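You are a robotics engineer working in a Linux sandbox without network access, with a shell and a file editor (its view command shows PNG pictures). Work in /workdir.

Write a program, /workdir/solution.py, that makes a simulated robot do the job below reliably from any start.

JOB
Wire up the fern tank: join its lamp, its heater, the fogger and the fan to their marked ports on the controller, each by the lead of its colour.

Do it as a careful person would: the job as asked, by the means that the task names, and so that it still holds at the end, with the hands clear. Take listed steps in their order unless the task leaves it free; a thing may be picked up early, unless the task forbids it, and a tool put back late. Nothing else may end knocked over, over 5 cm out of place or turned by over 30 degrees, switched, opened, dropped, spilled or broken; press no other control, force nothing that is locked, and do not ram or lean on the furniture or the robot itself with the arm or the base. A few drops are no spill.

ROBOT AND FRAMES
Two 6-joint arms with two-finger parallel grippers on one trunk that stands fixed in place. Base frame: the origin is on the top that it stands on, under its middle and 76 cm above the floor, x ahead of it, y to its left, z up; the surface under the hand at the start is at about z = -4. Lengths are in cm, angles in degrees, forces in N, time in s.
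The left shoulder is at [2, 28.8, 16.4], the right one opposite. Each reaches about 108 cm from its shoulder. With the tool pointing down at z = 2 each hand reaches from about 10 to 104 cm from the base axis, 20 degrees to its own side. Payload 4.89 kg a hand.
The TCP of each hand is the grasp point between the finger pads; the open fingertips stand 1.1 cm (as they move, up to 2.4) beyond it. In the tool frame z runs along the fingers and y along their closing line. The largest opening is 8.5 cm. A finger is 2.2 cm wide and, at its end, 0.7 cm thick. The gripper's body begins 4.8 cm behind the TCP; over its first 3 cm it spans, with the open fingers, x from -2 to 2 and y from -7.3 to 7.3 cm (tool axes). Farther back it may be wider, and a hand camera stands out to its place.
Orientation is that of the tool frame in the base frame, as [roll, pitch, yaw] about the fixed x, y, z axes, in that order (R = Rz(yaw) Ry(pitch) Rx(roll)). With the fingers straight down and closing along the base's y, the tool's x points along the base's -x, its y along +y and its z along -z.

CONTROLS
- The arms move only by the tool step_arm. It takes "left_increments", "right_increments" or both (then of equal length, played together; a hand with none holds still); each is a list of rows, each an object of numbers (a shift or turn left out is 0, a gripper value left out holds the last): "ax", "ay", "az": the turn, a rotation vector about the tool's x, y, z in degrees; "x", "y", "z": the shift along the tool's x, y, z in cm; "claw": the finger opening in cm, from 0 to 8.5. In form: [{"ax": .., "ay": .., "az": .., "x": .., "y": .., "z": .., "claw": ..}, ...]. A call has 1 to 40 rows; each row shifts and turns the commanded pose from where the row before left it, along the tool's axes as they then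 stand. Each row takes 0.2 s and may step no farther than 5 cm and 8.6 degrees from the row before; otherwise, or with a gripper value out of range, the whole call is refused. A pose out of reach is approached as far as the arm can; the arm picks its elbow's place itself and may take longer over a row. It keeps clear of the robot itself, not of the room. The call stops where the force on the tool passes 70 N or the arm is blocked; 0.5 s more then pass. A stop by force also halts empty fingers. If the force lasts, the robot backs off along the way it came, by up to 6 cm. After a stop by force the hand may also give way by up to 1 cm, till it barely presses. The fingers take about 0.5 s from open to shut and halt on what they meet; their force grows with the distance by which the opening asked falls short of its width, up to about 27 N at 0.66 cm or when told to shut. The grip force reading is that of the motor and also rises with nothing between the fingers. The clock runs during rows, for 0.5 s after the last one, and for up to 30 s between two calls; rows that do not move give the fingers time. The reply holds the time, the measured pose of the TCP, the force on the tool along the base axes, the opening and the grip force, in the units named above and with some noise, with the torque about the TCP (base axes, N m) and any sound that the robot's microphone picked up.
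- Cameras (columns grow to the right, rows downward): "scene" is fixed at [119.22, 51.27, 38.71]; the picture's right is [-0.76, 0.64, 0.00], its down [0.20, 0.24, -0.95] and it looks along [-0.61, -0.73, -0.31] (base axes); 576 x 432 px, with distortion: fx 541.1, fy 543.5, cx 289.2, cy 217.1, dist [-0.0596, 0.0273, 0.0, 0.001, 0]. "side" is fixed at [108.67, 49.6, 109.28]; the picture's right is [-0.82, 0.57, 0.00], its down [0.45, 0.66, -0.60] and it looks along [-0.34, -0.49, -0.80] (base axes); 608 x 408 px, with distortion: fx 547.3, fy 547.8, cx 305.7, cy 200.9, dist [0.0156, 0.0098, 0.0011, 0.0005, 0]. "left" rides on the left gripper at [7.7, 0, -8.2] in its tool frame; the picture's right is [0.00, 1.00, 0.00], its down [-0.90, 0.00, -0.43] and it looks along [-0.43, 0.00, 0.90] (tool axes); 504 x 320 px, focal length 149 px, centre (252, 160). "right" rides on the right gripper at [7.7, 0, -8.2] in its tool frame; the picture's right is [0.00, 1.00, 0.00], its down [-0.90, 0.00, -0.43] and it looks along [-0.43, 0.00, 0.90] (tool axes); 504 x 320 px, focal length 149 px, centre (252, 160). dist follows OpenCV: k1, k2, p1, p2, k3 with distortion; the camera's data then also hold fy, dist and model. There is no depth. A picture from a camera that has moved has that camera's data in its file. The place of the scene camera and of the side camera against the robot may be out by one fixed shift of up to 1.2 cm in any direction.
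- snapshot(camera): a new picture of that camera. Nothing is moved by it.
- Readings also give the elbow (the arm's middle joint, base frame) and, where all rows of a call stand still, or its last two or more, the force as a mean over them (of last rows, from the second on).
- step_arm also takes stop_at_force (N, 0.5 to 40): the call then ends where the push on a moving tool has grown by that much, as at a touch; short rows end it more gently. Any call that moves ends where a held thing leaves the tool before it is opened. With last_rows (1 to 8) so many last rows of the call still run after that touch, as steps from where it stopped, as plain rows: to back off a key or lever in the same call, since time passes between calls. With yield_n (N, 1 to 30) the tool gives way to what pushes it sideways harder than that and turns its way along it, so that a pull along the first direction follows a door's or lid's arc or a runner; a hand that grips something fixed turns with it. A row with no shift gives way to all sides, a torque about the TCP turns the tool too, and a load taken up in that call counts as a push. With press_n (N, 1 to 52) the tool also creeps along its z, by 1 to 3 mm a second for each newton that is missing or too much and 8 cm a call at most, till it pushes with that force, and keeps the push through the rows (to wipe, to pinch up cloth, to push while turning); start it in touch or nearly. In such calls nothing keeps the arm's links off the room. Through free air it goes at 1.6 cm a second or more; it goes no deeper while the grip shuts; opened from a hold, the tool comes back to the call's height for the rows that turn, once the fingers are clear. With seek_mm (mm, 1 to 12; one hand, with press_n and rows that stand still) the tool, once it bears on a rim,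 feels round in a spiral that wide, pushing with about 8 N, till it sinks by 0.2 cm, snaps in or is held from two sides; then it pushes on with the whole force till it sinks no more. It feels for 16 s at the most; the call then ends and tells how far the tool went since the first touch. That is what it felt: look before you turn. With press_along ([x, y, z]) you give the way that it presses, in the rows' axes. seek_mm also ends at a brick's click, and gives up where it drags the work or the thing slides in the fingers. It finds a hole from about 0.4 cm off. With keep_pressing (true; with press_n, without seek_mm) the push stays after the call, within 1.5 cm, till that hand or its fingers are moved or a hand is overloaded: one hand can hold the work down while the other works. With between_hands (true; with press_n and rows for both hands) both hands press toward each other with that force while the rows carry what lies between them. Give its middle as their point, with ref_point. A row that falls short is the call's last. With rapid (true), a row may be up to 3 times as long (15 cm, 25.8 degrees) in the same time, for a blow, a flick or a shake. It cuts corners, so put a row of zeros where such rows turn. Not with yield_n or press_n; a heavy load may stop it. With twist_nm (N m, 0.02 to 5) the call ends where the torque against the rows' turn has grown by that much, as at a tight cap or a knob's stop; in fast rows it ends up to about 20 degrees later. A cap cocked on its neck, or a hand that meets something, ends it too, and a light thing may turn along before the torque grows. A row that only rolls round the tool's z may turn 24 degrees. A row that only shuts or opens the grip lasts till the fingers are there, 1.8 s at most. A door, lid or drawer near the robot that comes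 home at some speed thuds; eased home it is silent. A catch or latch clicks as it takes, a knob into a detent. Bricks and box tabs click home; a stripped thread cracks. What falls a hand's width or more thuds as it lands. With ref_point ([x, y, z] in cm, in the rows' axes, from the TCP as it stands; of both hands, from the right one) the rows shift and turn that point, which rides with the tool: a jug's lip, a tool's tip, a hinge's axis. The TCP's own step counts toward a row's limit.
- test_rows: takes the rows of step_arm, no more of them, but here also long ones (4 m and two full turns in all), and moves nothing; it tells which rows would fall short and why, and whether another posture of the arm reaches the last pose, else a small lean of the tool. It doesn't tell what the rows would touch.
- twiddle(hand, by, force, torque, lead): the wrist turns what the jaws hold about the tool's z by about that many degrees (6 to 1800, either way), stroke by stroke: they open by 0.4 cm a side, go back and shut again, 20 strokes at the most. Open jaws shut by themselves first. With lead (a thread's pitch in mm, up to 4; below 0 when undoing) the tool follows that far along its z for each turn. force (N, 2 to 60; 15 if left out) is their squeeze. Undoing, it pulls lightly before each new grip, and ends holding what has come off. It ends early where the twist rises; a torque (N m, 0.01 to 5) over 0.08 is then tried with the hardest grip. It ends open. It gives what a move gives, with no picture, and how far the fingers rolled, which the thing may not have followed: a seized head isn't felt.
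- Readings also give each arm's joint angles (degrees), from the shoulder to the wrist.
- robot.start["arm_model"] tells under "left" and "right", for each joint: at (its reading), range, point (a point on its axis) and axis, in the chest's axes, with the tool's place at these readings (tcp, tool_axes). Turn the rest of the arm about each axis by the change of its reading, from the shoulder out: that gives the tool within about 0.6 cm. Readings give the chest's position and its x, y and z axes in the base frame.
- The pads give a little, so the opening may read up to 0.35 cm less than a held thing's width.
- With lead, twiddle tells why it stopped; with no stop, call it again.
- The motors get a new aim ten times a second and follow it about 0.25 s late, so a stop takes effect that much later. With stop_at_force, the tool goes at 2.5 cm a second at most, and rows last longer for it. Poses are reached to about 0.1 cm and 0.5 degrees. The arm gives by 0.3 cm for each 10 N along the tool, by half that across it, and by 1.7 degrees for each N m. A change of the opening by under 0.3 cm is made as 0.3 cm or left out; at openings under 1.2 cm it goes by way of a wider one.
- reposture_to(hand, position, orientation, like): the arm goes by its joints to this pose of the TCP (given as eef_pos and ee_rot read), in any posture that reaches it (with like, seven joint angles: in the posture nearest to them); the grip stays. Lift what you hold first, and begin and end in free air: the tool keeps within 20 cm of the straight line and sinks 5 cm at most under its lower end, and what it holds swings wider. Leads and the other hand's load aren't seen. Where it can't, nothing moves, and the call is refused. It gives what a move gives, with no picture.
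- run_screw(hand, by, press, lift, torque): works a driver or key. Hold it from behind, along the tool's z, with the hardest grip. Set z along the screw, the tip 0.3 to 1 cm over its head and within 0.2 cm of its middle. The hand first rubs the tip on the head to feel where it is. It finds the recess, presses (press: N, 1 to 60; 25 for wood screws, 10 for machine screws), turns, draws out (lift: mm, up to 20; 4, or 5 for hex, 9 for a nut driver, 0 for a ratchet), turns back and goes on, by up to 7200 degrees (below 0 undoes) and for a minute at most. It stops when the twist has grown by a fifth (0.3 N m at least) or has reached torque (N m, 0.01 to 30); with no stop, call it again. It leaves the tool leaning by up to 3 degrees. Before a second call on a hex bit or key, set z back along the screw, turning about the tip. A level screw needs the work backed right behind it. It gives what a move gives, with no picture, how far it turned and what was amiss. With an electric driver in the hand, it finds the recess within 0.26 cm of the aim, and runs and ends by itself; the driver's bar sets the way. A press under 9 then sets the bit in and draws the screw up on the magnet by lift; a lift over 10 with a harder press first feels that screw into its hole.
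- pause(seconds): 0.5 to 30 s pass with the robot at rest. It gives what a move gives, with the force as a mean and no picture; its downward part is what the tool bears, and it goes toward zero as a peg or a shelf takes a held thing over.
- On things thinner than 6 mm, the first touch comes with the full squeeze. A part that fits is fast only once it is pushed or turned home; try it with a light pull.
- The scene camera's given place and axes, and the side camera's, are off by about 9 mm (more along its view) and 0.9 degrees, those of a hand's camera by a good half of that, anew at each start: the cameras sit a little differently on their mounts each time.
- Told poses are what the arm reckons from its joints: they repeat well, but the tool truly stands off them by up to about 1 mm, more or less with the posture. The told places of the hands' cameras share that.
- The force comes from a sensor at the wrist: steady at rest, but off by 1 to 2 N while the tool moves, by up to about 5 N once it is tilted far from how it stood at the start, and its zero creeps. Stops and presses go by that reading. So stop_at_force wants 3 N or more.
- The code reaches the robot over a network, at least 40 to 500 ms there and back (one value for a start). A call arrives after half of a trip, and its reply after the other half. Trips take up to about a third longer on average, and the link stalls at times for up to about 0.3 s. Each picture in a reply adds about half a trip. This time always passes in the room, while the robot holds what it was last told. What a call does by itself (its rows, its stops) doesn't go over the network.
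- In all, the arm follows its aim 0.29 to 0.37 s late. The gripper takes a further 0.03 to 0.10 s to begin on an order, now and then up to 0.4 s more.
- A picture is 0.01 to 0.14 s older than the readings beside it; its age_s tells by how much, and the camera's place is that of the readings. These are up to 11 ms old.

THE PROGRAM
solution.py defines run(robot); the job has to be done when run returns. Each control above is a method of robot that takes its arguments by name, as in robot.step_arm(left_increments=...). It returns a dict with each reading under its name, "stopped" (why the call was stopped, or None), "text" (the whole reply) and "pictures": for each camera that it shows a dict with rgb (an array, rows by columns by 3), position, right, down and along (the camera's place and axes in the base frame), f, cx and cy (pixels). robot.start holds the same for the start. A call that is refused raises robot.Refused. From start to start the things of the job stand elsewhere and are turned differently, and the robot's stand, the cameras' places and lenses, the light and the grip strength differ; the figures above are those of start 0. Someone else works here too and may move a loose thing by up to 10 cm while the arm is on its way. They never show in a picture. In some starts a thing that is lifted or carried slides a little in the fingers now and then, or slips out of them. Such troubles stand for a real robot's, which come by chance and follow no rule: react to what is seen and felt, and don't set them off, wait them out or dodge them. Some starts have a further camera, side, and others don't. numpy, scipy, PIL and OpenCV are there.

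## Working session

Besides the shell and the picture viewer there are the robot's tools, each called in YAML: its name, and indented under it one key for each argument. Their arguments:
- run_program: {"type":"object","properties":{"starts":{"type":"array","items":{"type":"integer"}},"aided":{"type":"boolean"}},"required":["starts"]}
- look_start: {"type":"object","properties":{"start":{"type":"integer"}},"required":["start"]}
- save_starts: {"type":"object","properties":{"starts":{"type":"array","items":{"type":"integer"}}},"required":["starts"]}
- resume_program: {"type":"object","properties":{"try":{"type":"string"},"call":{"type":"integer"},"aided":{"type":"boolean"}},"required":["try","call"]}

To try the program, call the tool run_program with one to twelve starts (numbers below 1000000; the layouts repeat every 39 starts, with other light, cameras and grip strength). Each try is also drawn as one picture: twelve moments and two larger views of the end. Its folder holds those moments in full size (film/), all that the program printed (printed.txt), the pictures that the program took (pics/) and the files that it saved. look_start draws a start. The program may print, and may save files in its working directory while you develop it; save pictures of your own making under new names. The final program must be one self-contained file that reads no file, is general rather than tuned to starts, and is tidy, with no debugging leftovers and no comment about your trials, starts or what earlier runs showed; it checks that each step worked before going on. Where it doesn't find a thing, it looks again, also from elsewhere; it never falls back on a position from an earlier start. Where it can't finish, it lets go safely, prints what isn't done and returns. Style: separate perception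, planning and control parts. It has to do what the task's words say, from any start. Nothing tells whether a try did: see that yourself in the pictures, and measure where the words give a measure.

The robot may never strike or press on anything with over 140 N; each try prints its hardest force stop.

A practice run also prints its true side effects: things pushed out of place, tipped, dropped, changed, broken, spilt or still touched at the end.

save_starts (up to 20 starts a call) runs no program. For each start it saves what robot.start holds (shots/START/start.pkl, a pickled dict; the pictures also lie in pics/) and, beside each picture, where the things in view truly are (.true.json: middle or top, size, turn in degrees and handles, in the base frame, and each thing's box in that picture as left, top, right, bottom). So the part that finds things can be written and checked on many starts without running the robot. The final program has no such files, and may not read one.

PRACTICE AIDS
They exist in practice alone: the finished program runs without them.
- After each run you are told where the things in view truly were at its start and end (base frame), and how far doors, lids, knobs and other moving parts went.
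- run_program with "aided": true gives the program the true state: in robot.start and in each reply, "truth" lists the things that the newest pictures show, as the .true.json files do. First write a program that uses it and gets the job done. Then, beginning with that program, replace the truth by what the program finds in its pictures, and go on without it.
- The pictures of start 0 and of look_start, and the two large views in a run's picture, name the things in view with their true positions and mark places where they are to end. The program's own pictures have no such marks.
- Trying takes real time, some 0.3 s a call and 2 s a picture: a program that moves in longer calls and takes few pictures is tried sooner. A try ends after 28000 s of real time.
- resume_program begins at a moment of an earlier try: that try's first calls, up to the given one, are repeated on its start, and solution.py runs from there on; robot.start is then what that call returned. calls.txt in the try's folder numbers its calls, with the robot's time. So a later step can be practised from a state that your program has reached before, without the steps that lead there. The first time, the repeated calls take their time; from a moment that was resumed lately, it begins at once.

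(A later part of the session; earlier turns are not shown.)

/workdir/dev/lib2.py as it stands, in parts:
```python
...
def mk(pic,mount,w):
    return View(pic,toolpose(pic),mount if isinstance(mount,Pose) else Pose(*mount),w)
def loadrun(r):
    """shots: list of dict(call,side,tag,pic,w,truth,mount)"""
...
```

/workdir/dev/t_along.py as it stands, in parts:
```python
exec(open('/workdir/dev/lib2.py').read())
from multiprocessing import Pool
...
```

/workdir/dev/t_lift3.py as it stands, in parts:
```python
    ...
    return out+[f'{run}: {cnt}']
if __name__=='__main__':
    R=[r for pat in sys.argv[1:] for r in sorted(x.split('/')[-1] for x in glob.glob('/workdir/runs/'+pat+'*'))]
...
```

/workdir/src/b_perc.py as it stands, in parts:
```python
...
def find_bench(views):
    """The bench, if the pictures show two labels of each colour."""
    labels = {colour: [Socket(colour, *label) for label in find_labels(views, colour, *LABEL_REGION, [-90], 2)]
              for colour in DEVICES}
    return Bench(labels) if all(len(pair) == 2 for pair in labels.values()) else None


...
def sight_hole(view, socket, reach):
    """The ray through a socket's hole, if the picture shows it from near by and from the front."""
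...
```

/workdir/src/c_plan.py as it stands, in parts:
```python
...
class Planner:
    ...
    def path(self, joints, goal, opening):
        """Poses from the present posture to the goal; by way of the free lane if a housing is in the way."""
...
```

```bash
cd /workdir && cat src/d_ctrl.py src/e_job.py
```

```text
# ---------------------------------------------------------------------------
# Control
# ---------------------------------------------------------------------------

TOUCH_FORCE = 5.0
PUSH_FORCE = 18.0
ROCK_FORCE = 20.0
PULL_FORCE = 8.0
ARM_GIVE = 0.03
PUSH_DEPTH = 2.5
# Across and up from the hole; a plug slides in more readily from a little above than from below.
PUSH_OFFSETS = [(0, 0.08), (0, -0.25), (0, 0.45), (0.33, -0.1), (-0.33, -0.1), (0.33, 0.27), (-0.33, 0.27)]
# Turns about the plug's axes, each from where the one before ended; tip down first, as the cable's weight lifts it.
ROCK_SWINGS = [(0, 6, 0), (0, -12, 0), (0, 6, 6), (0, 0, -12), (0, 0, 6)]
TRIES = 10
REPAIR_ROUNDS = 2


def shift_row(shift):
    return dict(zip("xyz", map(float, shift)))


class Hand:
    """One arm with its gripper and camera."""

    def __init__(self, robot, side, elbow_ceiling):
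        self.robot, self.side, self.reply = robot, side, robot.start
        self.kinematics = Kinematics(robot.start["arm_model"][side], np.array(robot.start["chest position"]),
                                     elbow_ceiling)
        self.mount = Pose(CAMERA_PLACE, CAMERA_AXES)
        self.planner = None
        self.held, self.colour, self.latched = None, None, False

    def reading(self, name):
        return np.array(self.reply[f"{self.side}_{name}"], float)

    @property
    def pose(self):
        axes = Rotation.from_euler("xyz", self.reading("ee_rot"), degrees=True).as_matrix()
        return Pose(self.reading("eef_pos"), axes)

    @property
    def joints(self):
        return self.reading("joint angles")

    @property
    def force(self):
        return self.reading("contact_force")

    @property
    def opening(self):
        return float(self.reading("width"))

    @property
    def holds_plug(self):
        return self.held is not None and abs(self.opening - PLUG_WIDTH) < 0.25

    def step(self, rows, **options):
        try:
            self.reply = self.robot.step_arm(**{f"{self.side}_increments": rows}, **options)
        except self.robot.Refused as refusal:
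            raise Trouble(f"a move was refused: {refusal}") from refusal
        heard = str(self.reply.get("heard"))
        if "snap" in heard or "pop" in heard:
            self.latched = heard.rfind("snap") > heard.rfind("pop")
        return self.reply["stopped"]

    def rows_through(self, poses, shift, angle):
        """Rows that lead through the poses with a soft start and end, at most `shift` and `angle` each."""
        poses = [self.pose, *poses]
        marks = np.cumsum([0.0] + [a.steps_to(b, shift, angle) + 1e-6 for a, b in zip(poses, poses[1:])])
        count = int(marks[-1]) + 3
        speeds = np.minimum(1.0, np.minimum(np.arange(count) + 0.5, count - 0.5 - np.arange(count)) / 2)
        rows, last = [], poses[0]
        for index in np.interp(np.cumsum(speeds) / speeds.sum() * marks[-1], marks, np.arange(len(poses))):
            k = min(int(index), len(poses) - 2)
            pose = poses[k].toward(poses[k + 1], index - k)
            values = [*(last.axes.T @ (pose.position - last.position)), *turn_between(last.axes, pose.axes)]
            rows.append(dict(zip(("x", "y", "z", "ax", "ay", "az"), map(float, values))))
            last = pose
        return rows

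    def follow(self, poses, shift=3.0, angle=7.0):
        way = [self.pose, *poses]
        for course in (poses, poses[-1:]):
            rows = self.rows_through(course, shift, angle)
            for first in range(0, len(rows), 40):
                stopped = self.step(rows[first:first + 40])
                if "leant on" in self.reply["text"]:
                    self.back_off(way)
                    raise Trouble(f"the {self.side} arm met something")
                if stopped:
                    raise Trouble(f"the {self.side} arm {stopped}")
            if self.pose.steps_to(poses[-1], 1.5, 5.0) < 1:
                return
        raise Trouble(f"the {self.side} arm fell short")

    def back_off(self, way):
        """Go back a little along the way that the hand came."""
        gaps = np.array([self.pose.steps_to(pose, 4.0, 12.0) for pose in way])
        k = max((k for k in range(gaps.argmin()) if gaps[k] > 1), default=0)
        self.move(self.pose.toward(way[k], 1 / max(gaps[k], 1)))

    def move(self, pose):
        """A short, slow move whose end need not be exact."""
        self.step(self.rows_through([pose], 1.5, 5.0))

    def feel_along(self, poses, shift):
        """Go through the poses until something is touched."""
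        self.step(self.rows_through(poses, shift, 5.0)[:40], stop_at_force=TOUCH_FORCE)

    def travel(self, goal, shift=3.0):
        self.follow(self.planner.path(self.joints, goal, self.opening), shift)

    def take_posture(self, joints):
        self.follow(self.kinematics.poses(sweep(self.joints, joints)), 2.5, 4.0)

    def set_opening(self, opening):
        self.step([{"claw": float(opening)}])

    def pinch(self):
        """Shut the fingers by steps, so that they do not flick a plug away."""
        self.step([{"claw": opening} for opening in (2.4, 1.9, 1.4, 0.9, 0.0)])

    def release(self, opening=GRASP_OPENING):
        self.set_opening(opening)
        self.held = None

    def look(self):
        picture = self.robot.snapshot(camera=self.side)["pictures"][self.side]
        axes = np.array([picture["right"], picture["down"], picture["along"]]).T @ CAMERA_AXES.T
        return View(picture, Pose(np.array(picture["position"]) - axes @ CAMERA_PLACE, axes), self.mount, self.opening)

    def look_from(self, stations):
        """A picture from each (along, out, height, skew, tilt) before the bench that the hand can get to."""
        bench, views = self.planner.bench, []
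        for along, out, height, skew, tilt in stations:
            try:
                goal = self.planner.reachable(bench.place(along, out, height), bench.heading - 90 + skew, tilt)
                path = self.planner.path(self.joints, goal, self.opening)
            except Trouble:
                continue
            self.follow(path)
            views.append(self.look())
        return views

    def calibrate(self):
        """Find the camera's mount from the fingers' outline, against another background if it is faint."""
        home, fits = self.pose, []
        for spin in (0, 30, -30):
            if spin:
                self.follow([Pose(home.position, home.axes @ turn([0, 0, spin]))])
            views = []
            for opening in (8.5, 2.0):
                self.set_opening(opening)
                views.append(self.look())
            fits.append(calibrate_mount(views))
            self.mount, quality = max(fits, key=lambda fit: fit[1])
            if quality > 0.42:
                return

    def depth(self, socket, point):
        """How far a point of the tool stands beyond a socket's face."""
        return socket.local(self.pose.points(point))[0]

    def push(self, socket):
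        """Push the held plug along its axis, only so far that a device cannot be tipped over."""
        count = max(1, round((PUSH_DEPTH - self.depth(socket, self.held.points(PLUG_TIP))) / 0.2))
        self.step([shift_row(0.2 * self.held.axes[:, 0])] * count, stop_at_force=PUSH_FORCE)

    def rock(self, socket):
        """Swing the held plug about its tip, one way after another, and press it on until it snaps in."""
        tip, axis = self.held.points(PLUG_TIP).tolist(), self.held.axes[:, 0].tolist()
        for swing in ROCK_SWINGS:
            if self.latched or not self.holds_plug:
                return
            rows = [dict(zip(("ax", "ay", "az"), map(float, self.held.axes @ swing / 8)))] * 8
            if socket.tilts:
                self.step(rows, ref_point=tip)
                self.push(socket)
                self.ease_off()
            else:
                self.step(rows + [{"x": 0.0}] * 2, ref_point=tip, press_n=ROCK_FORCE, press_along=axis)

    def ease_off(self):
        """Take most of the push off the held plug."""
        axis = self.held.axes[:, 0]
        for _ in range(2):
            load = -self.force @ self.pose.axes @ axis
            if load > 8:
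                self.step([shift_row(-ARM_GIVE * (load - 4) * axis)])

    def grip_farther_back(self, distance):
        """Shift the fingers back along a plug that stands in its socket."""
        self.set_opening(PLUG_WIDTH + 0.6)
        self.step([shift_row(-distance / 2 * self.held.axes[:, 0])] * 2)
        self.set_opening(0)

    def push_home(self, socket, stuck=False):
        """Push the held plug into a socket, with further goes if it sticks; tell whether it was heard to snap in."""
        self.latched = False
        self.push(socket)
        self.ease_off()
        fingers_touch = self.depth(socket, [-PAD_HALF_WIDTH, 0, fingertip_reach(PLUG_WIDTH)]) > -0.25
        if not self.latched and self.holds_plug and fingers_touch and (stuck or not socket.tilts):
            self.grip_farther_back(0.9)
            self.push(socket)
        if not socket.tilts or self.depth(socket, self.held.points(PLUG_TIP)) > BARREL_LENGTH / 2:
            self.rock(socket)
        self.ease_off()
        return self.latched

    def draw_back(self, poses, unloaded):
        """Draw the held plug back and up; tell whether it came free, rather than stick or bring the device along."""
        stopped = self.step(self.rows_through(poses, 0.5, 5.0), stop_at_force=PULL_FORCE)
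        return not self.holds_plug or not stopped and np.linalg.norm(self.force - unloaded) < 2.5


class Job:
    """The right hand plugs in the tank, which is out of the left one's reach; the left hand does the rest."""

    def __init__(self, robot):
        self.left = Hand(robot, "left", np.inf)
        self.right = Hand(robot, "right", ELBOW_CEILING)
        self.at_work = self.left
        self.bench = None

    def wire(self):
        """The place given with each socket only says where to begin looking for its plug."""
        self.survey()
        ports, inlets, place = self.bench.ports, self.bench.inlets, self.bench.place
        self.connect(inlets["red"], place(19, 11, 0))
        self.connect(inlets["yellow"], place(19, 11, 0))
        self.connect(ports["yellow"], place(-21, 11, 0))
        self.connect(ports["red"], place(-25, 11, 0))
        for colour, rest in (("green", place(-42, 13, 0)), ("blue", place(-32, 9, 0))):
            self.draw_out(colour, rest)
            self.connect(ports[colour], place(-15, 11, 0))
        self.connect(inlets["blue"], place(-32, 11, 0))
        self.connect(inlets["green"], place(-38, 11, 0))
        self.inspect()
        for _ in range(REPAIR_ROUNDS):
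            empty = [socket for socket in self.bench.sockets if not socket.filled]
            for socket in empty:
                self.connect(socket, socket.hole - 11 * level(socket.heading)[:, 0])
            if empty:
                self.inspect()

    def report(self):
        if self.bench is None:
            print("Not done: no lead is plugged in.")
        elif all(socket.filled for socket in self.bench.sockets):
            print("All four leads are plugged in at both ends.")
        else:
            print("Not done: no plug in the " + ", the ".join(s.name for s in self.bench.sockets if not s.filled) + ".")

    def survey(self):
        hand = self.left
        hand.follow([Pose(np.array([55.0, 12.0, 20.0]), grip(-90, 0))])
        hand.calibrate()
        for stations in SURVEY_STATIONS:
            views = []
            for station in stations:
                hand.follow([Pose(np.array(station, float), grip(-90, 42))])
                views.append(hand.look())
            self.bench = find_bench(views)
            if self.bench:
                return self.sight_in(hand)
        raise Trouble("the marked sockets were not all found")

    def sight_in(self, hand):
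        """Look at the sockets from several sides, to true up the camera's mount and their places."""
        hand.planner = Planner(hand.kinematics, self.bench, hand.joints)
        hand.mount = refine_mount(hand.mount, hand.look_from(SIGHTING_STATIONS), self.bench.sockets)

    def inspect(self):
        """A socket whose hole can be seen has lost its plug."""
        views = self.call_on(self.left).look_from(INSPECTION_STATIONS)
        for socket in self.bench.sockets:
            if any(sight_hole(view, socket, 0.7) is not None for view in views):
                socket.filled = False

    def call_on(self, hand):
        """Bring a hand to the bench; the other one leaves it first."""
        if hand is not self.at_work:
            self.park()
            if hand is self.left:
                hand.follow([LEFT_GATE])
            elif hand.planner is not None:
                hand.take_posture(RIGHT_GATE)
            else:
                for k, joints in enumerate(route_under_shelf(hand.joints)):
                    hand.take_posture(joints)
                    if k == 0:
                        hand.set_opening(2.0)
                self.at_work = hand
                hand.calibrate()
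                self.sight_in(hand)
            self.at_work = hand
        return hand

    def park(self):
        hand = self.at_work
        if hand is not None and hand.held is not None:
            self.let_go(hand)
        if hand is self.left:
            hand.follow([LEFT_GATE, LEFT_REST])
        elif hand is self.right:
            hand.travel(hand.planner.reachable(self.bench.place(12, 10, 20), self.bench.heading - 90, GRASP_TILT))
            hand.take_posture(RIGHT_GATE)
            hand.take_posture(RIGHT_REST)
        self.at_work = None

    def connect(self, socket, near):
        hand = self.call_on(self.right if socket.device == "tank" else self.left)
        self.handle(hand, socket.colour, near, lambda square: self.insert(hand, socket, square))

    def draw_out(self, colour, rest):
        """Pull a lead by its near end until its far end is out from under the tank's leads."""
        hand, bench = self.call_on(self.left), self.bench

        def pull(_square):
            axes = grip(bench.heading + 180, GRASP_TILT)
            out = max(bench.local(hand.pose.position)[1] + 5, 9)
            hand.follow([Pose(bench.place(-42, out, 10), axes), Pose(bench.place(-47, 18, 33), axes)], 1.5)
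            hand.follow([Pose(bench.place(-43, 22, 14), grip(bench.heading - 110, GRASP_TILT))], 2.0)
            self.lay_down(hand, rest, bench.heading - 100)

        self.handle(hand, colour, bench.place(-33, 9, 0), pull)

    def handle(self, hand, colour, near, action):
        """Pick up the loose plug nearest to a place and do something with it; start afresh after a mishap."""
        missed = False
        for tries_left in reversed(range(TRIES)):
            try:
                plug, views = self.find(hand, colour, near)
                if plug is None:
                    print(f"No loose {colour} plug is in sight.")
                    return
                awkward = missed and np.linalg.norm(plug.middle - near) < 3
                near, missed = plug.middle, not awkward
                if awkward:
                    self.drag_clear(hand, plug, views)
                    continue
                square = self.pick(hand, plug, views)
                missed = False
                action(square or tries_left < 3)
                return
            except Trouble as trouble:
                print(f"Taking the {colour} lead again: {trouble}.")
                if hand.held is not None:
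                    near = self.let_go(hand)

    def find(self, hand, colour, near):
        """The loose plug nearest to a place, looked for there first and then farther and farther off."""
        along, out, _ = self.bench.local(near)
        for shift, lane in [(0, np.clip(out - 2, 9, 26)), *SEARCH_STEPS]:
            middle = np.clip(along + shift, -40, 14)
            side = 5 if self.bench.local(hand.pose.position)[0] > middle else -5
            views = hand.look_from([(middle + side, lane, 8, 0, 12), (middle - side, lane, 8, 0, 12)])
            plugs = views and find_plugs(views, colour, self.bench, self.bench.place(middle, lane, 0), 20)
            if plugs:
                return min(plugs[:2], key=lambda plug: np.linalg.norm(plug.middle - near)), views
        return None, []

    def pick(self, hand, plug, views):
        """Take a plug and lift it; tell whether the grasp is square."""
        for looks in range(4):
            grasp = hand.planner.grasp(plug, find_litter(views, plug.colour, self.bench, plug.middle, 4))
            if grasp is None:
                raise Trouble("the plug could not be taken where it lay")
            if looks == 3 or looks and hand.pose.steps_to(grasp.above, 1.0, 8.0) < 1:
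                break
            hand.travel(grasp.above)
            if abs(hand.opening - grasp.opening) > 0.3:
                hand.set_opening(grasp.opening)
            views = [*views, hand.look()]
            seen = find_plugs(views[-1:], plug.colour, self.bench, plug.middle, 4, [plug.lift])
            if not seen:
                raise Trouble("the plug is no longer where it lay")
            plug = blend_fits(seen[0], plug)
        hand.feel_along([grasp.pose.toward(grasp.above, 0.5), grasp.pose], 0.3)
        if hand.pose.steps_to(grasp.pose, 1.2, 8.0) > 1:
            hand.move(grasp.above)
            raise Trouble("something was in the way of the fingers")
        hand.pinch()
        hand.held, hand.colour = pinched(hand.pose, plug), plug.colour
        square = grasp.square and not plug.lift and hand.pose.steps_to(grasp.pose, 0.3, 5.0) < 1
        if not hand.holds_plug:
            hand.release()
        hand.follow([grasp.above], 1.5)
        if not hand.holds_plug:
            raise Trouble("the fingers missed the plug")
        return square

    def drag_clear(self, hand, plug, views):
        """Pull a plug that lies awkwardly by its cable: toward the free lane, or else farther out."""
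        grasp = hand.planner.cable_grasp(find_cable(views, plug, self.bench))
        if grasp is None:
            return
        along, out, height = self.bench.local(plug.middle)
        pull = self.bench.place(np.clip(along, -38, 14), 12 if abs(out - 12) > 4 else 22, height) - plug.middle
        pulled = grasp.above.shifted(pull * min(1.0, 9 / np.linalg.norm(pull)))
        hand.travel(grasp.above)
        hand.set_opening(grasp.opening)
        hand.feel_along([grasp.pose], 0.5)
        hand.pinch()
        hand.feel_along([grasp.pose.toward(grasp.above, 0.6), pulled], 0.5)
        hand.release()

    def insert(self, hand, socket, square):
        """Plug the held plug into a socket and leave it there; a plug that sticks half way is left too."""
        if not square:
            raise Trouble("the plug needs a better grasp")
        for across, up in PUSH_OFFSETS:
            self.aim(hand, socket)
            at = hand.planner.way_in(hand.held, socket)
            hand.follow([at(-2.5, 0, 2.0), at(-1.7, 0, 0.3), at(-1.0, across, up)], 1.2)
            unloaded = hand.force
            socket.filled = hand.push_home(socket)
            stuck = not socket.filled and not hand.draw_back([at(-1.3, across, up), at(-1.6, 0, 1.5)], unloaded)
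            if stuck:
                hand.move(at(0.3, across, up))
                socket.filled = hand.push_home(socket, stuck)
            if socket.filled or stuck:
                hand.release(2.4)
                hand.move(at(-1.5, 0, 3.5))
                return
            hand.follow([at(-3, 0, 3)], 1.2)
        raise Trouble(f"the plug does not go into the {socket.name}")

    def aim(self, hand, socket):
        """With the plug in hand, measure the hole from both sides and check the plug's place in the fingers."""
        rise = socket.hole[2] + 6 - hand.pose.position[2]
        if rise > 8:
            heading = hand.pose.carrying(hand.held).heading
            hand.travel(hand.planner.reachable(hand.pose.position + rise * UP, heading, GRASP_TILT))
        for sightings, noise in ((2, 12), (2, 3), (2, 3), (1, 3)):
            viewpoints = [hand.planner.viewpoint(hand.held, socket, side) for side in (-1, 1)]
            views = []
            for pose in sorted(viewpoints, key=lambda pose: np.linalg.norm(pose.position - hand.pose.position)):
                hand.travel(pose, 2.0)
                views.append(hand.look())
            if not hand.holds_plug or sign_of_slide(views, socket.colour, hand.held) > 0.04:
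                raise Trouble("the plug has slid in the fingers")
            expected, hole = socket.hole, measure_hole(views, socket, sightings)
            if hole is None:
                along = self.bench.local(expected)[0]
                views = hand.look_from([(along + side, 16, expected[2] + 10, 0, 45) for side in (-11, -3, 9)])
                find_socket_again(views, socket, self.bench)
                continue
            heading = measure_heading(views, Socket(socket.colour, hole, socket.heading), noise)
            self.bench.move_device(socket, hole, heading)
            if np.linalg.norm(hole - expected) < 1.2:
                return
        raise Trouble(f"the hole of the {socket.name} is not to be seen")

    def lay_down(self, hand, near, heading):
        """Lay the held plug on clear ground near a place, and tell where; two looks see round its own cable."""
        along, out, _ = self.bench.local(near)
        views = []
        for shift in (3, 0):
            station = self.bench.place(along + shift, max(out, 11) + shift, 7)
            hand.travel(hand.planner.reachable(station, heading, 15), 2.0)
            views.append(hand.look())
        litter = np.vstack([self.bench.under_cables(),
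                            *(find_litter([view], hand.colour, self.bench, near, 25) for view in views)])
        pose = hand.planner.resting_pose(hand.held, near, heading, views[-1], litter)
        hand.travel(pose.shifted(2.5 * UP), 2.0)
        hand.feel_along([pose.shifted(0.1 * UP)], 0.5)
        place = hand.pose.points(hand.held.position)
        hand.release()
        hand.follow([pose.shifted(5 * UP)], 1.5)
        return place

    def let_go(self, hand):
        """Free the hand of whatever it still holds, and tell where the plug should now be."""
        plug = hand.pose.carrying(hand.held)
        try:
            if hand.opening > 0.2:
                return self.lay_down(hand, plug.position, plug.heading)
        except Trouble:
            if hand.held is not None and hand.opening > 0.2:
                hand.feel_along([hand.pose.shifted((TABLE_Z - hand.pose.position[2]) * UP)], 1.0)
        hand.release()
        hand.move(hand.pose.shifted(4 * UP))
        return plug.position


def run(robot):
    job = Job(robot)
    for part in (job.wire, job.park):
        try:
            part()
        except Trouble as trouble:
            print(f"Stopped: {trouble}.")
    job.report()
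```

```bash
cd /workdir && ls runs | tail -15 && ls runs/060* | head -30 && cat dev/c.py && cat dev/lg.py && cat dev/mk
```

```text
056_start1033
057_start1021
058_start1021
058_start652
058_start653
058_start654
058_start655
058_start656
059_start656
060_start1021
060_start661
060_start662
060_start665
060_start670
060_start674
runs/060_start1021:
calls.txt
film
film.png
log.pkl
notes.txt
pics
printed.txt
solution.py

runs/060_start661:
calls.txt
film
film.png
log.pkl
notes.txt
pics
printed.txt
solution.py

runs/060_start662:
calls.txt
film
film.png
log.pkl
notes.txt
pics
printed.txt
solution.py

"""python dev/c.py run cols scale call... : montage of the snapshots of these calls (lo:hi allowed)"""
import sys,glob,pickle
from PIL import Image,ImageDraw
import numpy as np
d=sorted(glob.glob('/workdir/runs/'+sys.argv[1]+'*'))[0];cols=int(sys.argv[2]);k=float(sys.argv[3]);L,S=pickle.load(open(d+'/log.pkl','rb'));I=[]
for a in sys.argv[4:]:
    if a[0]=='f':
        f=glob.glob(d+'/film/%02d_*'%int(a[1:]))[0];I.append((Image.open(f).convert('RGB'),f.split('/')[-1]));continue
    lo,hi=map(int,(a+':'+a).split(':')[:2])
    for i in range(lo,min(hi,len(L))+1):
        n,kw,o,tag=L[i-1]
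        if n=='snapshot': I.append((Image.fromarray(np.asarray(o['pictures'][kw['camera']]['rgb'])[...,:3].astype('u1')),f'{i} {tag}'))
I=[(i.resize((int(i.width*k),int(i.height*k)),Image.BICUBIC),t) for i,t in I]
w=max(i.width for i,_ in I);h=max(i.height for i,_ in I);M=Image.new('RGB',(w*min(cols,len(I)),h*((len(I)+cols-1)//cols)))
for n,(i,t) in enumerate(I):
    ImageDraw.Draw(i).text((3,3),t,fill='white',stroke_width=1,stroke_fill='black');M.paste(i,((n%cols)*w,(n//cols)*h))
M.save('/workdir/dev/z.png')
"""python dev/lg.py run lo hi [colour]: calls of a run"""
import sys,glob,pickle,numpy as np
d=sorted(glob.glob('/workdir/runs/'+sys.argv[1]+'*'))[0];L,S=pickle.load(open(d+'/log.pkl','rb'));c=sys.argv[4] if len(sys.argv)>4 else None
h='left';last=[0,0,0]
for i,(n,k,o,tag) in enumerate(L,1):
    if n=='step_arm': h='left' if 'left_increments' in k else 'right'
    if int(sys.argv[2])<=i<=int(sys.argv[3]):
        P=[t for t in o.get('truth',[]) if c and t['name']==c+' barrel plug']
        p=min(P,key=lambda t:np.linalg.norm(np.array(t['centre'])-o.get(h+'_eef_pos',last))) if P else None
        if n=='snapshot': print(i,'snap',p and (p['centre'],p['tilt']));continue
        last=o[h+'_eef_pos']
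        print(i,tag,len(k.get(h+'_increments',[])),{a:b for a,b in k.items() if 'incr' not in a and a!='press_along'},o['t'],*[o.get(h+'_'+a) for a in('eef_pos','ee_rot','contact_force','torque','width')],o.get('heard') or '',o.get(f'the {h} tool went since the first touch',''),(o['stopped'] or '')[:90],p and (p['centre'],p['tilt']))
    elif n=='step_arm': last=o[h+'_eef_pos']
#!/bin/sh
cd /workdir; cat src/[a-e]_*.py dev/spy.py > solution.py; python -c "import solution"
```

```bash
cd /workdir && cat runs/060_start662/printed.txt | cut -c1-250 | tail -40; cat runs/060_start662/notes.txt | cut -c1-200 | tail -30; python dev/lg.py 060_start662 355 385 | cut -c1-260
```

```text
 FALL #55 heater
Taking the red lead again: the plug has slid in the fingers.
 FALL #99 lamp
 ! #100 insert thud  
Taking the yellow lead again: the plug has slid in the fingers.
Taking the yellow lead again: the fingers missed the plug.
 DRAG #137
Taking the yellow lead again: the plug needs a better grasp.
Taking the yellow lead again: a place is out of reach.
 ! #163   row 7 ( 
Taking the yellow lead again: a place is out of reach.
 ! #176   row 7 ( 
Taking the yellow lead again: the plug needs a better grasp.
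 ! #189   row 7 ( 
Taking the yellow lead again: the plug needs a better grasp.
Taking the yellow lead again: no clear path.
 ! #277 pick  row 17  
Taking the yellow lead again: the fingers missed the plug.
 DRAG #290
Taking the yellow lead again: the fingers missed the plug.
Taking the yellow lead again: the plug needs a better grasp.
 MOVED #366 find fern tank -0.6,1.0,0.0,6.0
 ! #366 find pop, thud  
All four leads are plugged in at both ends.
end 939.5 s 541 calls; filled 8
#337 588s held False 0.1,-0.0,2.8 1.32 0.0,-0.0,0.1,5.0
SLID #338 lay_down 0.0,-0.0,0.2,-6.0
SLID #342 lay_down 0.0,0.0,0.2,4.7
#345 599s laid 20.0,24.0,-3.2
#349 604s found yellow 20.3,24.6 -4 sc 0.58 ('0.1,-0.0,0.1', 95)
#354 617s held True 0.0,-0.0,2.5 1.32 0.0,0.0,0.1,5.0
SLID #361 insert -0.0,-0.0,0.1,-3.8
#365 636s in controller's lamp port ('-1.3,0.1,0.0', 89)
#373 647s found red -12.6,22.1 -156 sc 0.63 ('-0.0,0.0,0.1', 90)
#379 660s held True -0.2,-0.0,2.5 1.32 -0.0,-0.0,0.0,-0.1
#387 675s in controller's heater port ('-1.4,0.1,-0.0', 90)
#391 680s found green -36.1,10.5 -178 sc 0.85 ('-0.0,0.1,0.1', 90)
#397 693s held True -0.1,0.0,2.6 1.27 -0.0,0.0,0.0,-0.3
#407 714s laid -42.0,13.0,-2.3
#411 719s found green -12.8,12.9 -54 sc 0.83 ('0.1,-0.0,0.1', 90)
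#416 731s held True -0.1,0.0,2.5 1.27 0.0,0.0,0.0,-0.1
#427 751s in controller's fan port ('-1.0,-0.0,-0.2', 92)
#431 756s found blue -36.0,3.6 -177 sc 0.86 ('-0.1,0.1,0.1', 90)
#437 770s held False 0.1,-0.0,2.8 1.32 -0.1,-0.0,0.0,-4.3
SLID #440 lay_down -0.2,0.0,0.0,3.6
#447 791s laid -32.0,9.0,-2.3
#451 796s found blue -12.6,11.7 -26 sc 0.85 ('0.0,-0.0,0.1', 90)
#456 808s held True -0.1,0.0,2.5 1.27 0.1,0.0,-0.0,-0.2
#496 860s in controller's fogger port ('-1.1,0.3,0.3', 88)
#500 866s found blue -29.3,13.7 -134 sc 0.85 ('0.1,0.0,0.1', 90)
#506 878s held True -0.1,-0.0,2.5 1.32 -0.0,0.0,0.1,-0.1
#514 892s in fogger ('-1.0,-0.0,-0.0', 90)
#518 896s found green -42.9,13.3 -143 sc 0.81 ('0.0,0.2,0.1', 90)
#524 909s held True -0.0,0.0,2.5 1.32 0.0,-0.0,-0.0,-0.1
#532 923s in fan ('-1.0,0.0,-0.1', 90)
355 aim 14 {} 620.4 [85.6, -16.18, 6.73] [168.8, 29.9, 82.5] [-0.9, -0.8, -1.1] [0.05, -0.06, 0.1] 1.32    None
356 snap None
357 aim 6 {} 622.6 [78.35, -15.89, 5.95] [179.8, 29.7, 88.1] [-0.3, -1.6, -1.7] [0.11, -0.02, 0.05] 1.32    None
358 snap None
359 insert 8 {} 625.1 [82.1, -17.65, 2.64] [174.3, 30.1, 85.1] [-0.8, -0.8, -1.1] [0.05, -0.07, 0.08] 1.32    None
360 insert 17 {'stop_at_force': 18.0} 628.4 [82.18, -19.32, 2.36] [174.0, 29.8, 85.6] [-0.1, -3.8, -2.0] [0.06, -0.12, 0.18] 1.27   stopped in row 13 (left hand): the force on the tool changed by as much as was asked; the  None
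361 insert 10 {'ref_point': [-1.9280343220352174, 0.0, 3.6488449829803224], 'press_n': 20.0} 631.2 [82.18, -19.81, 2.72] [174.9, 23.2, 86.4] [-3.5, 17.7, -4.5] [0.46, -0.04, 0.14] 1.27 snap   None
362 insert 1 {} 632.1 [82.18, -19.79, 2.7] [174.9, 23.5, 86.3] [0.4, 8.8, -5.3] [0.32, -0.06, 0.16] 1.27    None
363 insert 1 {} 633.1 [82.18, -19.79, 2.7] [174.8, 23.7, 86.2] [1.8, 5.9, -6.1] [0.27, -0.13, 0.21] 1.27    None
364 insert 1 {} 634.7 [82.18, -19.78, 2.69] [174.8, 23.7, 86.3] [-0.5, -0.6, -1.2] [0.02, -0.01, 0.05] 2.39    None
365 insert 5 {} 636.4 [82.04, -17.39, 6.33] [173.9, 30.8, 85.1] [-0.9, -1.4, -1.6] [0.05, -0.09, 0.09] 2.39    None
366 find 12 {} 639.6 [55.4, -12.97, 8.01] [-180.0, 11.8, 88.0] [-0.6, -0.5, -0.1] [0.09, -0.06, 0.03] 2.39 pop, thud   None
367 snap None
368 find 6 {} 641.7 [45.38, -12.82, 7.99] [-179.9, 11.9, 88.0] [0.1, -0.9, 0.4] [0.14, 0.03, 0.0] 2.39    None
369 snap None
370 find 8 {} 644.6 [45.79, 2.24, 7.97] [-180.0, 12.0, 88.3] [-1.1, -0.4, 0.1] [0.07, -0.14, 0.04] 2.39    None
371 snap None
372 find 6 {} 646.7 [55.89, 2.0, 8.02] [-179.9, 11.9, 88.3] [-0.8, -1.5, -0.3] [0.21, -0.12, 0.03] 2.39    None
373 snap None
374 pick 12 {} 650.5 [64.42, 0.32, 3.31] [179.8, 30.0, 22.7] [-1.2, -1.3, 0.2] [0.15, -0.15, 0.01] 2.39    None
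375 pick 1 {} 651.7 [64.4, 0.32, 3.32] [179.8, 30.0, 22.6] [-1.0, -1.3, 0.1] [0.14, -0.13, 0.0] 2.8    None
376 snap None
377 pick 18 {'stop_at_force': 5.0} 656.2 [64.44, 0.4, -1.3] [179.9, 30.1, 26.2] [-0.7, -1.0, 0.3] [0.13, -0.12, 0.01] 2.8    None
378 pick 5 {} 658.0 [64.45, 0.4, -1.29] [179.8, 30.1, 26.2] [-0.8, -1.3, 0.1] [0.16, -0.11, 0.0] 1.32    None
379 pick 6 {} 660.0 [64.3, 0.36, 3.24] [-179.7, 30.0, 26.1] [-0.6, -1.4, -0.7] [0.15, -0.06, -0.04] 1.32    None
380 aim 11 {} 663.0 [69.01, -15.73, 5.89] [179.6, 30.1, 88.0] [-1.2, -1.2, -1.0] [0.08, -0.09, 0.11] 1.27    None
381 snap None
382 aim 7 {} 665.3 [77.42, -15.98, 5.87] [179.6, 30.1, 87.9] [-1.2, -1.3, -1.1] [0.08, -0.12, 0.09] 1.27    None
383 snap None
384 insert 9 {} 668.0 [72.6, -17.04, 2.62] [-179.6, 30.0, 88.4] [-1.0, -1.4, -0.8] [0.13, -0.07, 0.08] 1.27    None
385 insert 18 {'stop_at_force': 18.0} 671.4 [72.69, -18.96, 2.47] [179.9, 30.0, 88.9] [3.7, -8.6, -1.8] [-0.04, -0.15, 0.25] 1.32 snap  stopped in row 14 (left hand): the force on the tool changed by as much as was asked; the  None
```

```bash
cd /workdir && python dev/c.py 060_start662 2 1.6 533:541 && ls dev && cat dev/spy.py
```

```text
aim.py
along.pkl
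ba.py
c.py
chk.py
clear.py
collect.py
cols.py
cov.py
crowd.py
ed.py
exp1.py
exp2.py
exp3.py
fault.py
fault2.py
fault3.py
fault4.py
fitb.py
gap.py
head.py
inh.py
kin.py
lay.py
lg.py
lib.py
lib2.py
lift.pkl
lit.py
m1.png
mk
mk4
mkf
model.py
mont.py
old_marks.py
optroute.py
ortho.py
poses.py
probe_def.py
pushes.py
reach.py
route_def.py
rt.py
rt2.py
skews.py
spy.py
starts.pkl
starts.py
summ.py
t.py
t1.py
t2.py
t3.py
t4.py
t5.py
t_aim.py
t_along.py
t_cab.py
t_head.py
t_lift.py
t_lift2.py
t_lift3.py
t_stall.py
t_tr.py
t_wide.py
tk.py
tri.py
tri2.py
v.py
z.png
z2.png
zoom.py


# ---- development harness ----
import pickle,traceback,time
QUIET=False
np.set_printoptions(precision=1,suppress=True,linewidth=170)
def _f(a): return ','.join(f'{v:.1f}' for v in np.ravel(a))
class Spy:
    def __init__(s,r): s.r=r;s.start=r.start;s.Refused=r.Refused;s.log=[];s.T={};s.truth=[];s.tag='';s.t=0;s.job=None;s.inh=None;s.dev={};s.slid=[]
    def __getattr__(s,n):
        def f(**k):
            o=getattr(s.r,n)(**k);s.log.append((n,k,o,s.tag));s.truth=o.get('truth',[]);s.t=o.get('t',s.t)
            for t in s.truth:
                s.T[t['name']]=t
                if t['name'] in('fogger','airing fan','controller','fern tank','climate set board'):
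                    c=np.append(t['centre'],t['yaw']);p=s.dev.setdefault(t['name'],c)
                    if np.abs(c-p)[:3].max()>.9 or abs(wrap(c[3]-p[3]))>4: print(f' MOVED #{len(s.log)}',s.tag,t['name'],_f(c-p));s.dev[t['name']]=c
            if n=='step_arm':
                if o.get('heard') or o['stopped'] or 'leant' in o['text']:
                    if not('stop_at_force' in k and o.get('heard')=='snap') and not(QUIET and s.tag=='insert' and o.get('heard') in(None,'snap') and 'leant' not in o['text']): print(f' ! #{len(s.log)}',s.tag,o.get('heard') or '',str(o['stopped'] or '').replace('stopped in ','')[:7],'leant'*('leant' in o['text']))
                h=s.job and(s.job.left if 'left_increments' in k else s.job.right)
                if h and h.held is not None:
                    P=Pose(np.array(o[h.side+'_eef_pos']),Rotation.from_euler('xyz',o[h.side+'_ee_rot'],degrees=True).as_matrix()).carrying(h.held);t=_near(s,h.colour,P.position)
                    if t:
                        e=np.append((t['centre']-P.position)@P.axes,abs(t['tilt']-90)-abs(np.degrees(np.arcsin(P.axes[2,0]))))
                        if 'stop_at_force' not in k and o[h.side+'_width']<2 and np.abs((e-(s.inh if s.inh is not None else 0))/[.45,.3,.25,6]).max()>1: s.inh=e;s.slid.append(f'SLID #{len(s.log)} {s.tag} {_f(e)}')
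                        if s.inh is None: s.inh=e
                elif h: s.inh=None
            return o
        return f
def _near(spy,c,p):
    P=[t for t in spy.truth if t['name']==c+' barrel plug']
    return min(P,key=lambda t:np.linalg.norm(t['centre']-p)) if P else None
def _wrap(cls,name,after=None):
    f=getattr(cls,name)
    def g(self,*a,**k):
        old=SPY.tag;SPY.tag=name
        try: r=f(self,*a,**k)
        finally: SPY.tag=old
        if after: after(self,a,r)
        return r
    setattr(cls,name,g)
_run=run
def run(robot):
    global SPY
    SPY=spy=Spy(robot);S={'views':[],'notes':spy.slid}
    look=Hand.look
    def look2(h):
        v=look(h);S['views'].append((len(spy.log),h.side,spy.tag,v.position,v.axes,h.opening));return v
    Hand.look=look2
    def note(*a): S['notes'].append(f'#{len(spy.log)} {spy.t:.0f}s '+' '.join(map(str,a)))
    def made(j,a,r): spy.job=j
    def found(j,a,r):
        p=r[0]
        if p is None: return
        t=_near(spy,p.colour,p.middle);e=t and (t['centre']-p.middle)@level(p.heading)
        note('found',p.colour,_f(j.bench.local(p.middle)[:2]),f'{wrap(p.heading-j.bench.heading):.0f} sc {p.score:.2f}',t and (_f(e),t['tilt']))
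        if t and(np.abs(e).max()>.5 or abs(t['tilt']-90)>5): S['notes'][-1]+=' ODD'
    def picked(j,a,r): note('held',r,_f(a[0].held.position),a[0].opening,spy.inh is not None and _f(spy.inh))
    def inserted(j,a,r):
        s=a[1];t=_near(spy,s.colour,s.hole);note('in',s.name,t and (_f((t['centre']-s.hole)@level(s.heading)),t['tilt']))
    def sighted(j,a,r):
        t=spy.T.get('controller');S['bench']=(j.bench.origin,j.bench.heading)
        if t: note('sighted',a[0].side,_f(a[0].mount.position),_f(turn_between(CAMERA_AXES,a[0].mount.axes)),'ports',_f((np.mean([s.hole for s in j.bench.ports.values()],0)-t['centre'])@level(t['yaw']-180)-[0,5,-.1]))
    _wrap(Job,'__init__',made);_wrap(Job,'sight_in',sighted);_wrap(Job,'lay_down',lambda j,a,r:note('laid',_f(j.bench.local(r))))
    _wrap(Job,'drag_clear',lambda j,a,r:print(f' DRAG #{len(spy.log)}'));_wrap(Job,'inspect');_wrap(Job,'aim');_wrap(Job,'draw_out');_wrap(Job,'park');_wrap(Job,'find',found);_wrap(Job,'pick',picked);_wrap(Job,'insert',inserted)
    try: _run(spy)
    except Exception: print(traceback.format_exc()[-400:])
    finally:
        print('end',spy.t,'s',len(spy.log),'calls; filled',spy.job.bench and sum(s.filled for s in spy.job.bench.sockets))
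        open('notes.txt','w').write('\n'.join(S['notes'])+'\n')
        pickle.dump((spy.log,S),open('log.pkl','wb'))
```

View /workdir/dev/z.png

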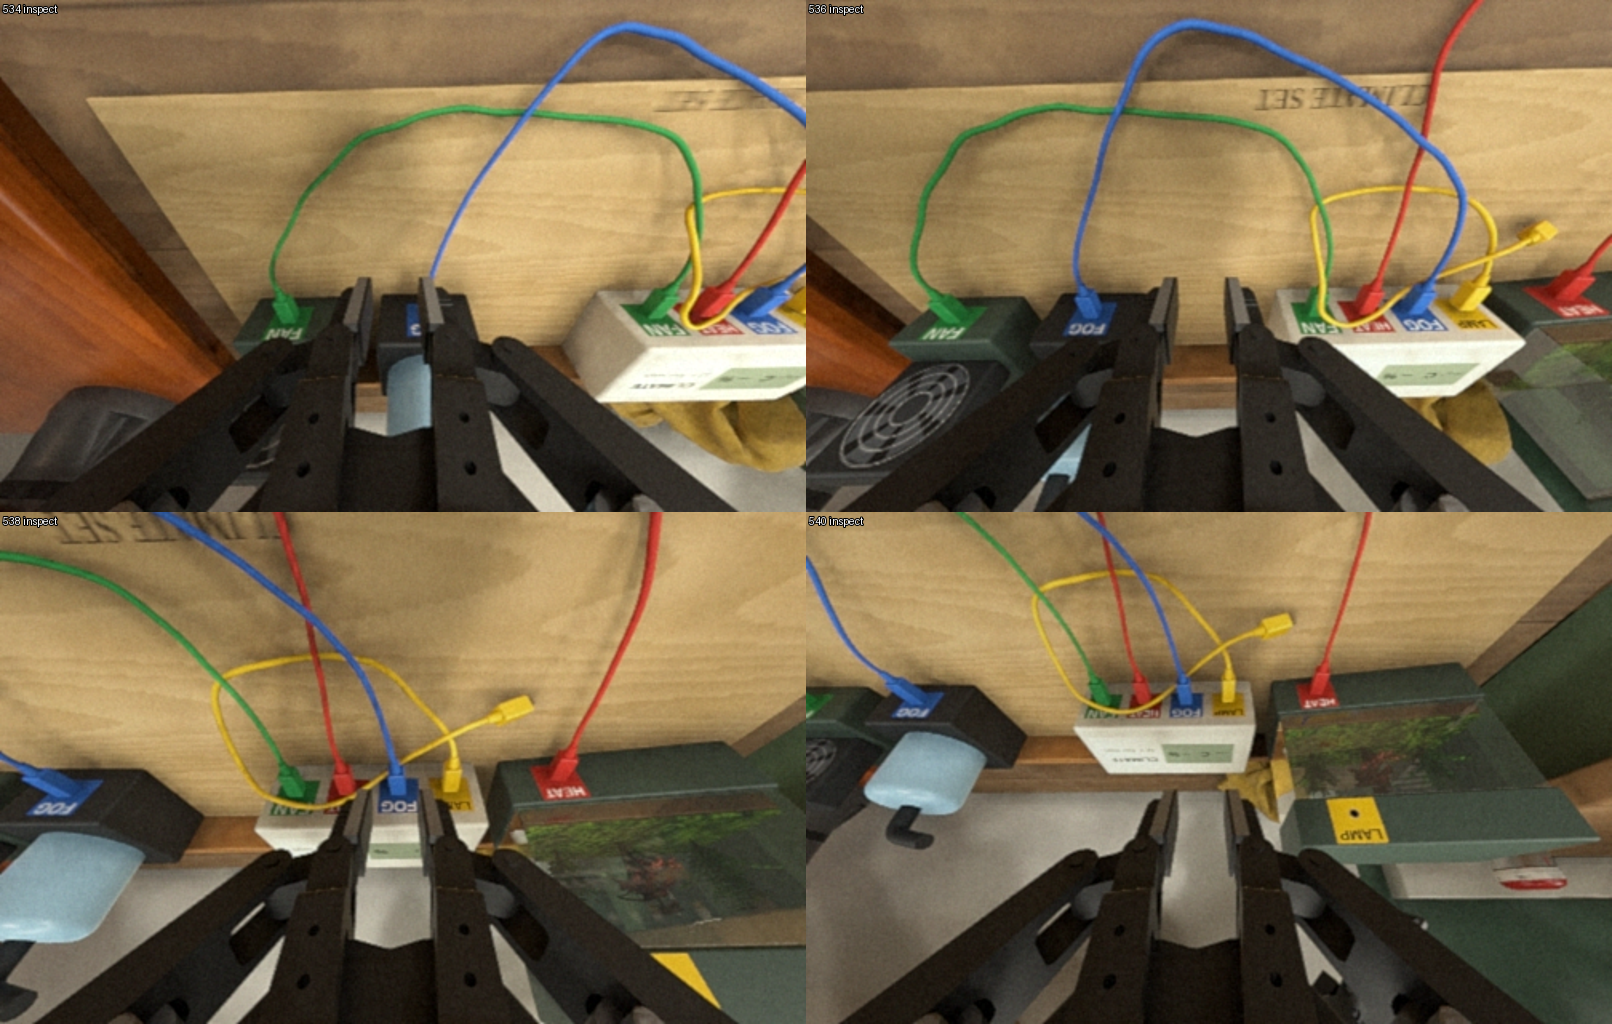

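```bash
cd /workdir && cat dev/t_aim.py | head -40; cat dev/lib2.py | head -40; ls -d runs/05[3-9]* runs/06* | tr '\n' ' '
```

```text
import sys,glob,pickle,numpy as np
np.set_printoptions(precision=2,suppress=True,linewidth=170)
R={}
for pat in sys.argv[1:]:
  for d in sorted(glob.glob('/workdir/runs/'+pat+'*')):
    try: L,S=pickle.load(open(d+'/log.pkl','rb'))
    except Exception: continue
    for i in range(1,len(L)-6):
        n,k,o,tag=L[i]
        if tag=='insert' and k.get('stop_at_force')==18 and L[i-2][3]=='aim':
            h='left' if 'left_increments' in k else 'right';pre=L[i-1][2];P=np.array(pre[h+'_eef_pos'])
            near=lambda T,p:min([t for t in T if 'barrel' in t['name']],key=lambda t:np.linalg.norm(np.array(t['centre'])-p))
            a=near(pre['truth'],P+[0,-1,-2])
            j=i
            while L[j][3]=='insert': j+=1
            b=near(L[j-1][2]['truth'],np.array(a['centre'])+[0,-2,0])
            if a['name']!=b['name']: continue
            c=np.array(a['centre']);e=c-b['centre'];pit=a['tilt']-90
            key=('lamp' if c[2]>8 else 'heater' if h=='right' else 'left')+' '+a['name'][:3]
            R.setdefault(key,[]).append((e[0],e[1],e[2],pit,e[2]+2.25*np.radians(pit),'snap' in str(o.get('heard')),d[-12:]))
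for key,v in sorted(R.items()):
    A=np.array([x[:6] for x in v],float);print(key,len(A),'mean',A.mean(0),'sd',A.std(0)[:5],'tipz',np.percentile(A[:,4],[0,10,90,100]))
    for x in v:
        if not x[5]: print('    no snap',np.array(x[:5]),x[6])
import sys,pickle,glob,json
import numpy as np
from PIL import Image,ImageDraw
for f in sorted(glob.glob('/workdir/src/[a-e]_*.py')): exec(open(f).read())
np.set_printoptions(precision=2,suppress=True,linewidth=170)
def toolpose(pic):
    A=np.array([pic['right'],pic['down'],pic['along']]).T@CAMERA_AXES.T
    return Pose(np.array(pic['position'])-A@CAMERA_PLACE,A)
def mk(pic,mount,w):
    return View(pic,toolpose(pic),mount if isinstance(mount,Pose) else Pose(*mount),w)
def loadrun(r):
    """shots: list of dict(call,side,tag,pic,w,truth,mount)"""
    d=sorted(glob.glob('/workdir/runs/'+r+'*'))[0];L,S=pickle.load(open(d+'/log.pkl','rb'));out=[];w={};T={}
    M={v[0]:v for v in S['views']}
    for i,(n,k,o,tag) in enumerate(L,1):
        for h in('left','right'):
            if h+'_width' in o: w[h]=o[h+'_width']
        for t in o.get('truth',[]): T.setdefault(t['name'],t)
        if n=='snapshot' and k['camera'] in w:
            h=k['camera'];pic=o['pictures'][h];e=dict(call=i,side=h,tag=tag,pic=pic,w=w[h],truth=o.get('truth',[]),mount=None)
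            if i in M:
                t=toolpose(pic);e['mount']=(t.axes.T@(M[i][3]-t.position),t.axes.T@M[i][4])
            out.append(e)
    return out,T
def draw(view,box,k,pts=(),gamma=1,lines=()):
    x0,y0,x1,y1=box=[int(v) for v in box]
    a=Image.fromarray((255*(view.rgb/255)**gamma).astype('u1')).crop(box).resize(((x1-x0)*k,(y1-y0)*k),Image.BICUBIC);d=ImageDraw.Draw(a)
    for u,v in pts: X,Y=(u-x0+.5)*k,(v-y0+.5)*k;d.ellipse([X-1,Y-1,X+1,Y+1],fill='magenta')
    for L in lines: d.line([((u-x0+.5)*k,(v-y0+.5)*k) for u,v in L],fill='cyan')
    return a
def sheet(ims,cols=3,out='/workdir/dev/z.png'):
    w=max(i.width for i in ims);h=max(i.height for i in ims)
    M=Image.new('RGB',(w*cols,h*((len(ims)+cols-1)//cols)))
    for k,i in enumerate(ims): M.paste(i,((k%cols)*w,(k//cols)*h))
    M.save(out)
def true_holes(T):
    H={}
    def at(n,a,z): t=T[n];R=level(t['yaw']-180);return np.append((np.array(t['centre'])+R@[a,5,0])[:2],z)
    for c,a in zip(('green','red','blue','yellow'),(-6.75,-2.25,2.25,6.75)): H[c,'port']=at('controller',a,.4)
    H['red','in']=at('fern tank',-5.5,-.4);H['yellow','in']=at('fern tank',-5.5,13);H['blue','in']=at('fogger',0,0.);H['green','in']=at('airing fan',0,0.)
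runs/053_start147 runs/053_start168 runs/053_start26 runs/053_start455 runs/054_start441 runs/054_start442 runs/054_start480 runs/054_start494 runs/054_start519 runs/054_start576 runs/054_start607 runs/054_start624 runs/055_start640 runs/055_start641 runs/055_start642 runs/055_start643 runs/055_start644 runs/055_start645 runs/055_start646 runs/055_start647 runs/055_start648 runs/055_start649 runs/055_start650 runs/055_start651 runs/056_start1000 runs/056_start1003 runs/056_start1006 runs/056_start1009 runs/056_start1012 runs/056_start1015 runs/056_start1018 runs/056_start1021 runs/056_start1024 runs/056_start1027 runs/056_start1030 runs/056_start1033 runs/057_start1021 runs/058_start1021 runs/058_start652 runs/058_start653 runs/058_start654 runs/058_start655 runs/058_start656 runs/059_start656 runs/060_start1021 runs/060_start661 runs/060_start662 runs/060_start665 runs/060_start670 runs/060_start674 
```

```bash
cd /workdir && cat > dev/t_insp.py <<'EOF'
"""offline test of the final inspection"""
exec(open('/workdir/dev/lib2.py').read())
import os,multiprocessing as mp
def one(d):
    r=os.path.basename(d)
    try: shots,T=loadrun(r)
    except Exception as e: return None
    insp=[s for s in shots if s['tag']=='inspect'][:4]
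    if len(insp)<4: return None
    first=[s for s in shots if s['side']=='left'][:9]
    mount=insp[0]['mount']
    sv=[mk(s['pic'],mount,s['w']) for s in first if s['tag']==''][2:5]
    bench=find_bench(sv)
    if bench is None: return r+' no bench'
    views=[mk(s['pic'],mount,s['w']) for s in insp]
    out=[]
    for reach in (0.7,1.5,2.5,3.5):
        hits=[s.name.replace("controller's ","")+str([k for k,v in enumerate(views) if sight_hole(v,s,reach) is not None]) for s in bench.sockets if any(sight_hole(v,s,reach) is not None for v in views)]
        if hits: out.append(f'{reach}:{hits}')
    return r+' '+' '.join(out)
if __name__=='__main__':
    D=[d for p in sys.argv[1:] for d in sorted(glob.glob('/workdir/runs/'+p+'*')) if os.path.exists(d+'/log.pkl')]
    with mp.Pool(6) as P:
        for x in P.imap(one,D):
            if x: print(x)
EOF
nproc; time python dev/t_insp.py 05 060
```

```text
2
053_start147 
053_start168 2.5:['fan[0]'] 3.5:['fan[0]']
053_start26 2.5:['lamp[3]'] 3.5:['lamp[3]']
053_start455 2.5:['lamp[3]'] 3.5:['lamp[3]']
054_start441 2.5:['lamp[3]'] 3.5:['lamp[3]']
054_start442 
054_start480 
054_start494 
054_start519 2.5:['lamp[3]'] 3.5:['lamp[3]']
054_start576 0.7:['lamp[3]'] 1.5:['lamp[3]'] 2.5:['lamp[3]'] 3.5:['lamp[3]']
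054_start607 0.7:['heater port[1, 2, 3]'] 1.5:['heater port[1, 2, 3]'] 2.5:['heater port[1, 2, 3]', 'lamp[3]'] 3.5:['heater port[1, 2, 3]', 'lamp[3]']
054_start624 
055_start640 2.5:['lamp[3]'] 3.5:['lamp[3]']
055_start641 2.5:['fan[0]'] 3.5:['fan[0]']
055_start642 2.5:['lamp[3]'] 3.5:['lamp[3]']
055_start643 
055_start644 2.5:['lamp[3]'] 3.5:['lamp[3]']
055_start645 
055_start646 
055_start647 
055_start648 
055_start649 2.5:['lamp[3]'] 3.5:['lamp[3]']
055_start650 2.5:['lamp[3]', 'fan[0]'] 3.5:['lamp[3]', 'fan[0]']
055_start651 
057_start1021 2.5:['fan[0]'] 3.5:['fan[0]']
058_start1021 1.5:['lamp[3]'] 2.5:['lamp[3]', 'fogger[1]'] 3.5:['lamp[3]', 'fogger[1]']
058_start652 
058_start653 
058_start654 
058_start655 
058_start656 
060_start1021 2.5:['lamp[3]', 'fogger[1]'] 3.5:['lamp[3]', 'fogger[1]']
060_start661 2.5:['lamp[3]'] 3.5:['lamp[3]']
060_start662 0.7:['lamp[3]'] 1.5:['lamp[3]'] 2.5:['lamp[3]'] 3.5:['lamp[3]']
060_start665 2.5:['lamp[3]'] 3.5:['lamp[3]']
060_start670 0.7:['lamp[2, 3]'] 1.5:['lamp[2, 3]'] 2.5:['lamp[2, 3]'] 3.5:['lamp[2, 3]']
060_start674 
real	0m23.712s
user	0m41.412s
sys	0m3.833s
```

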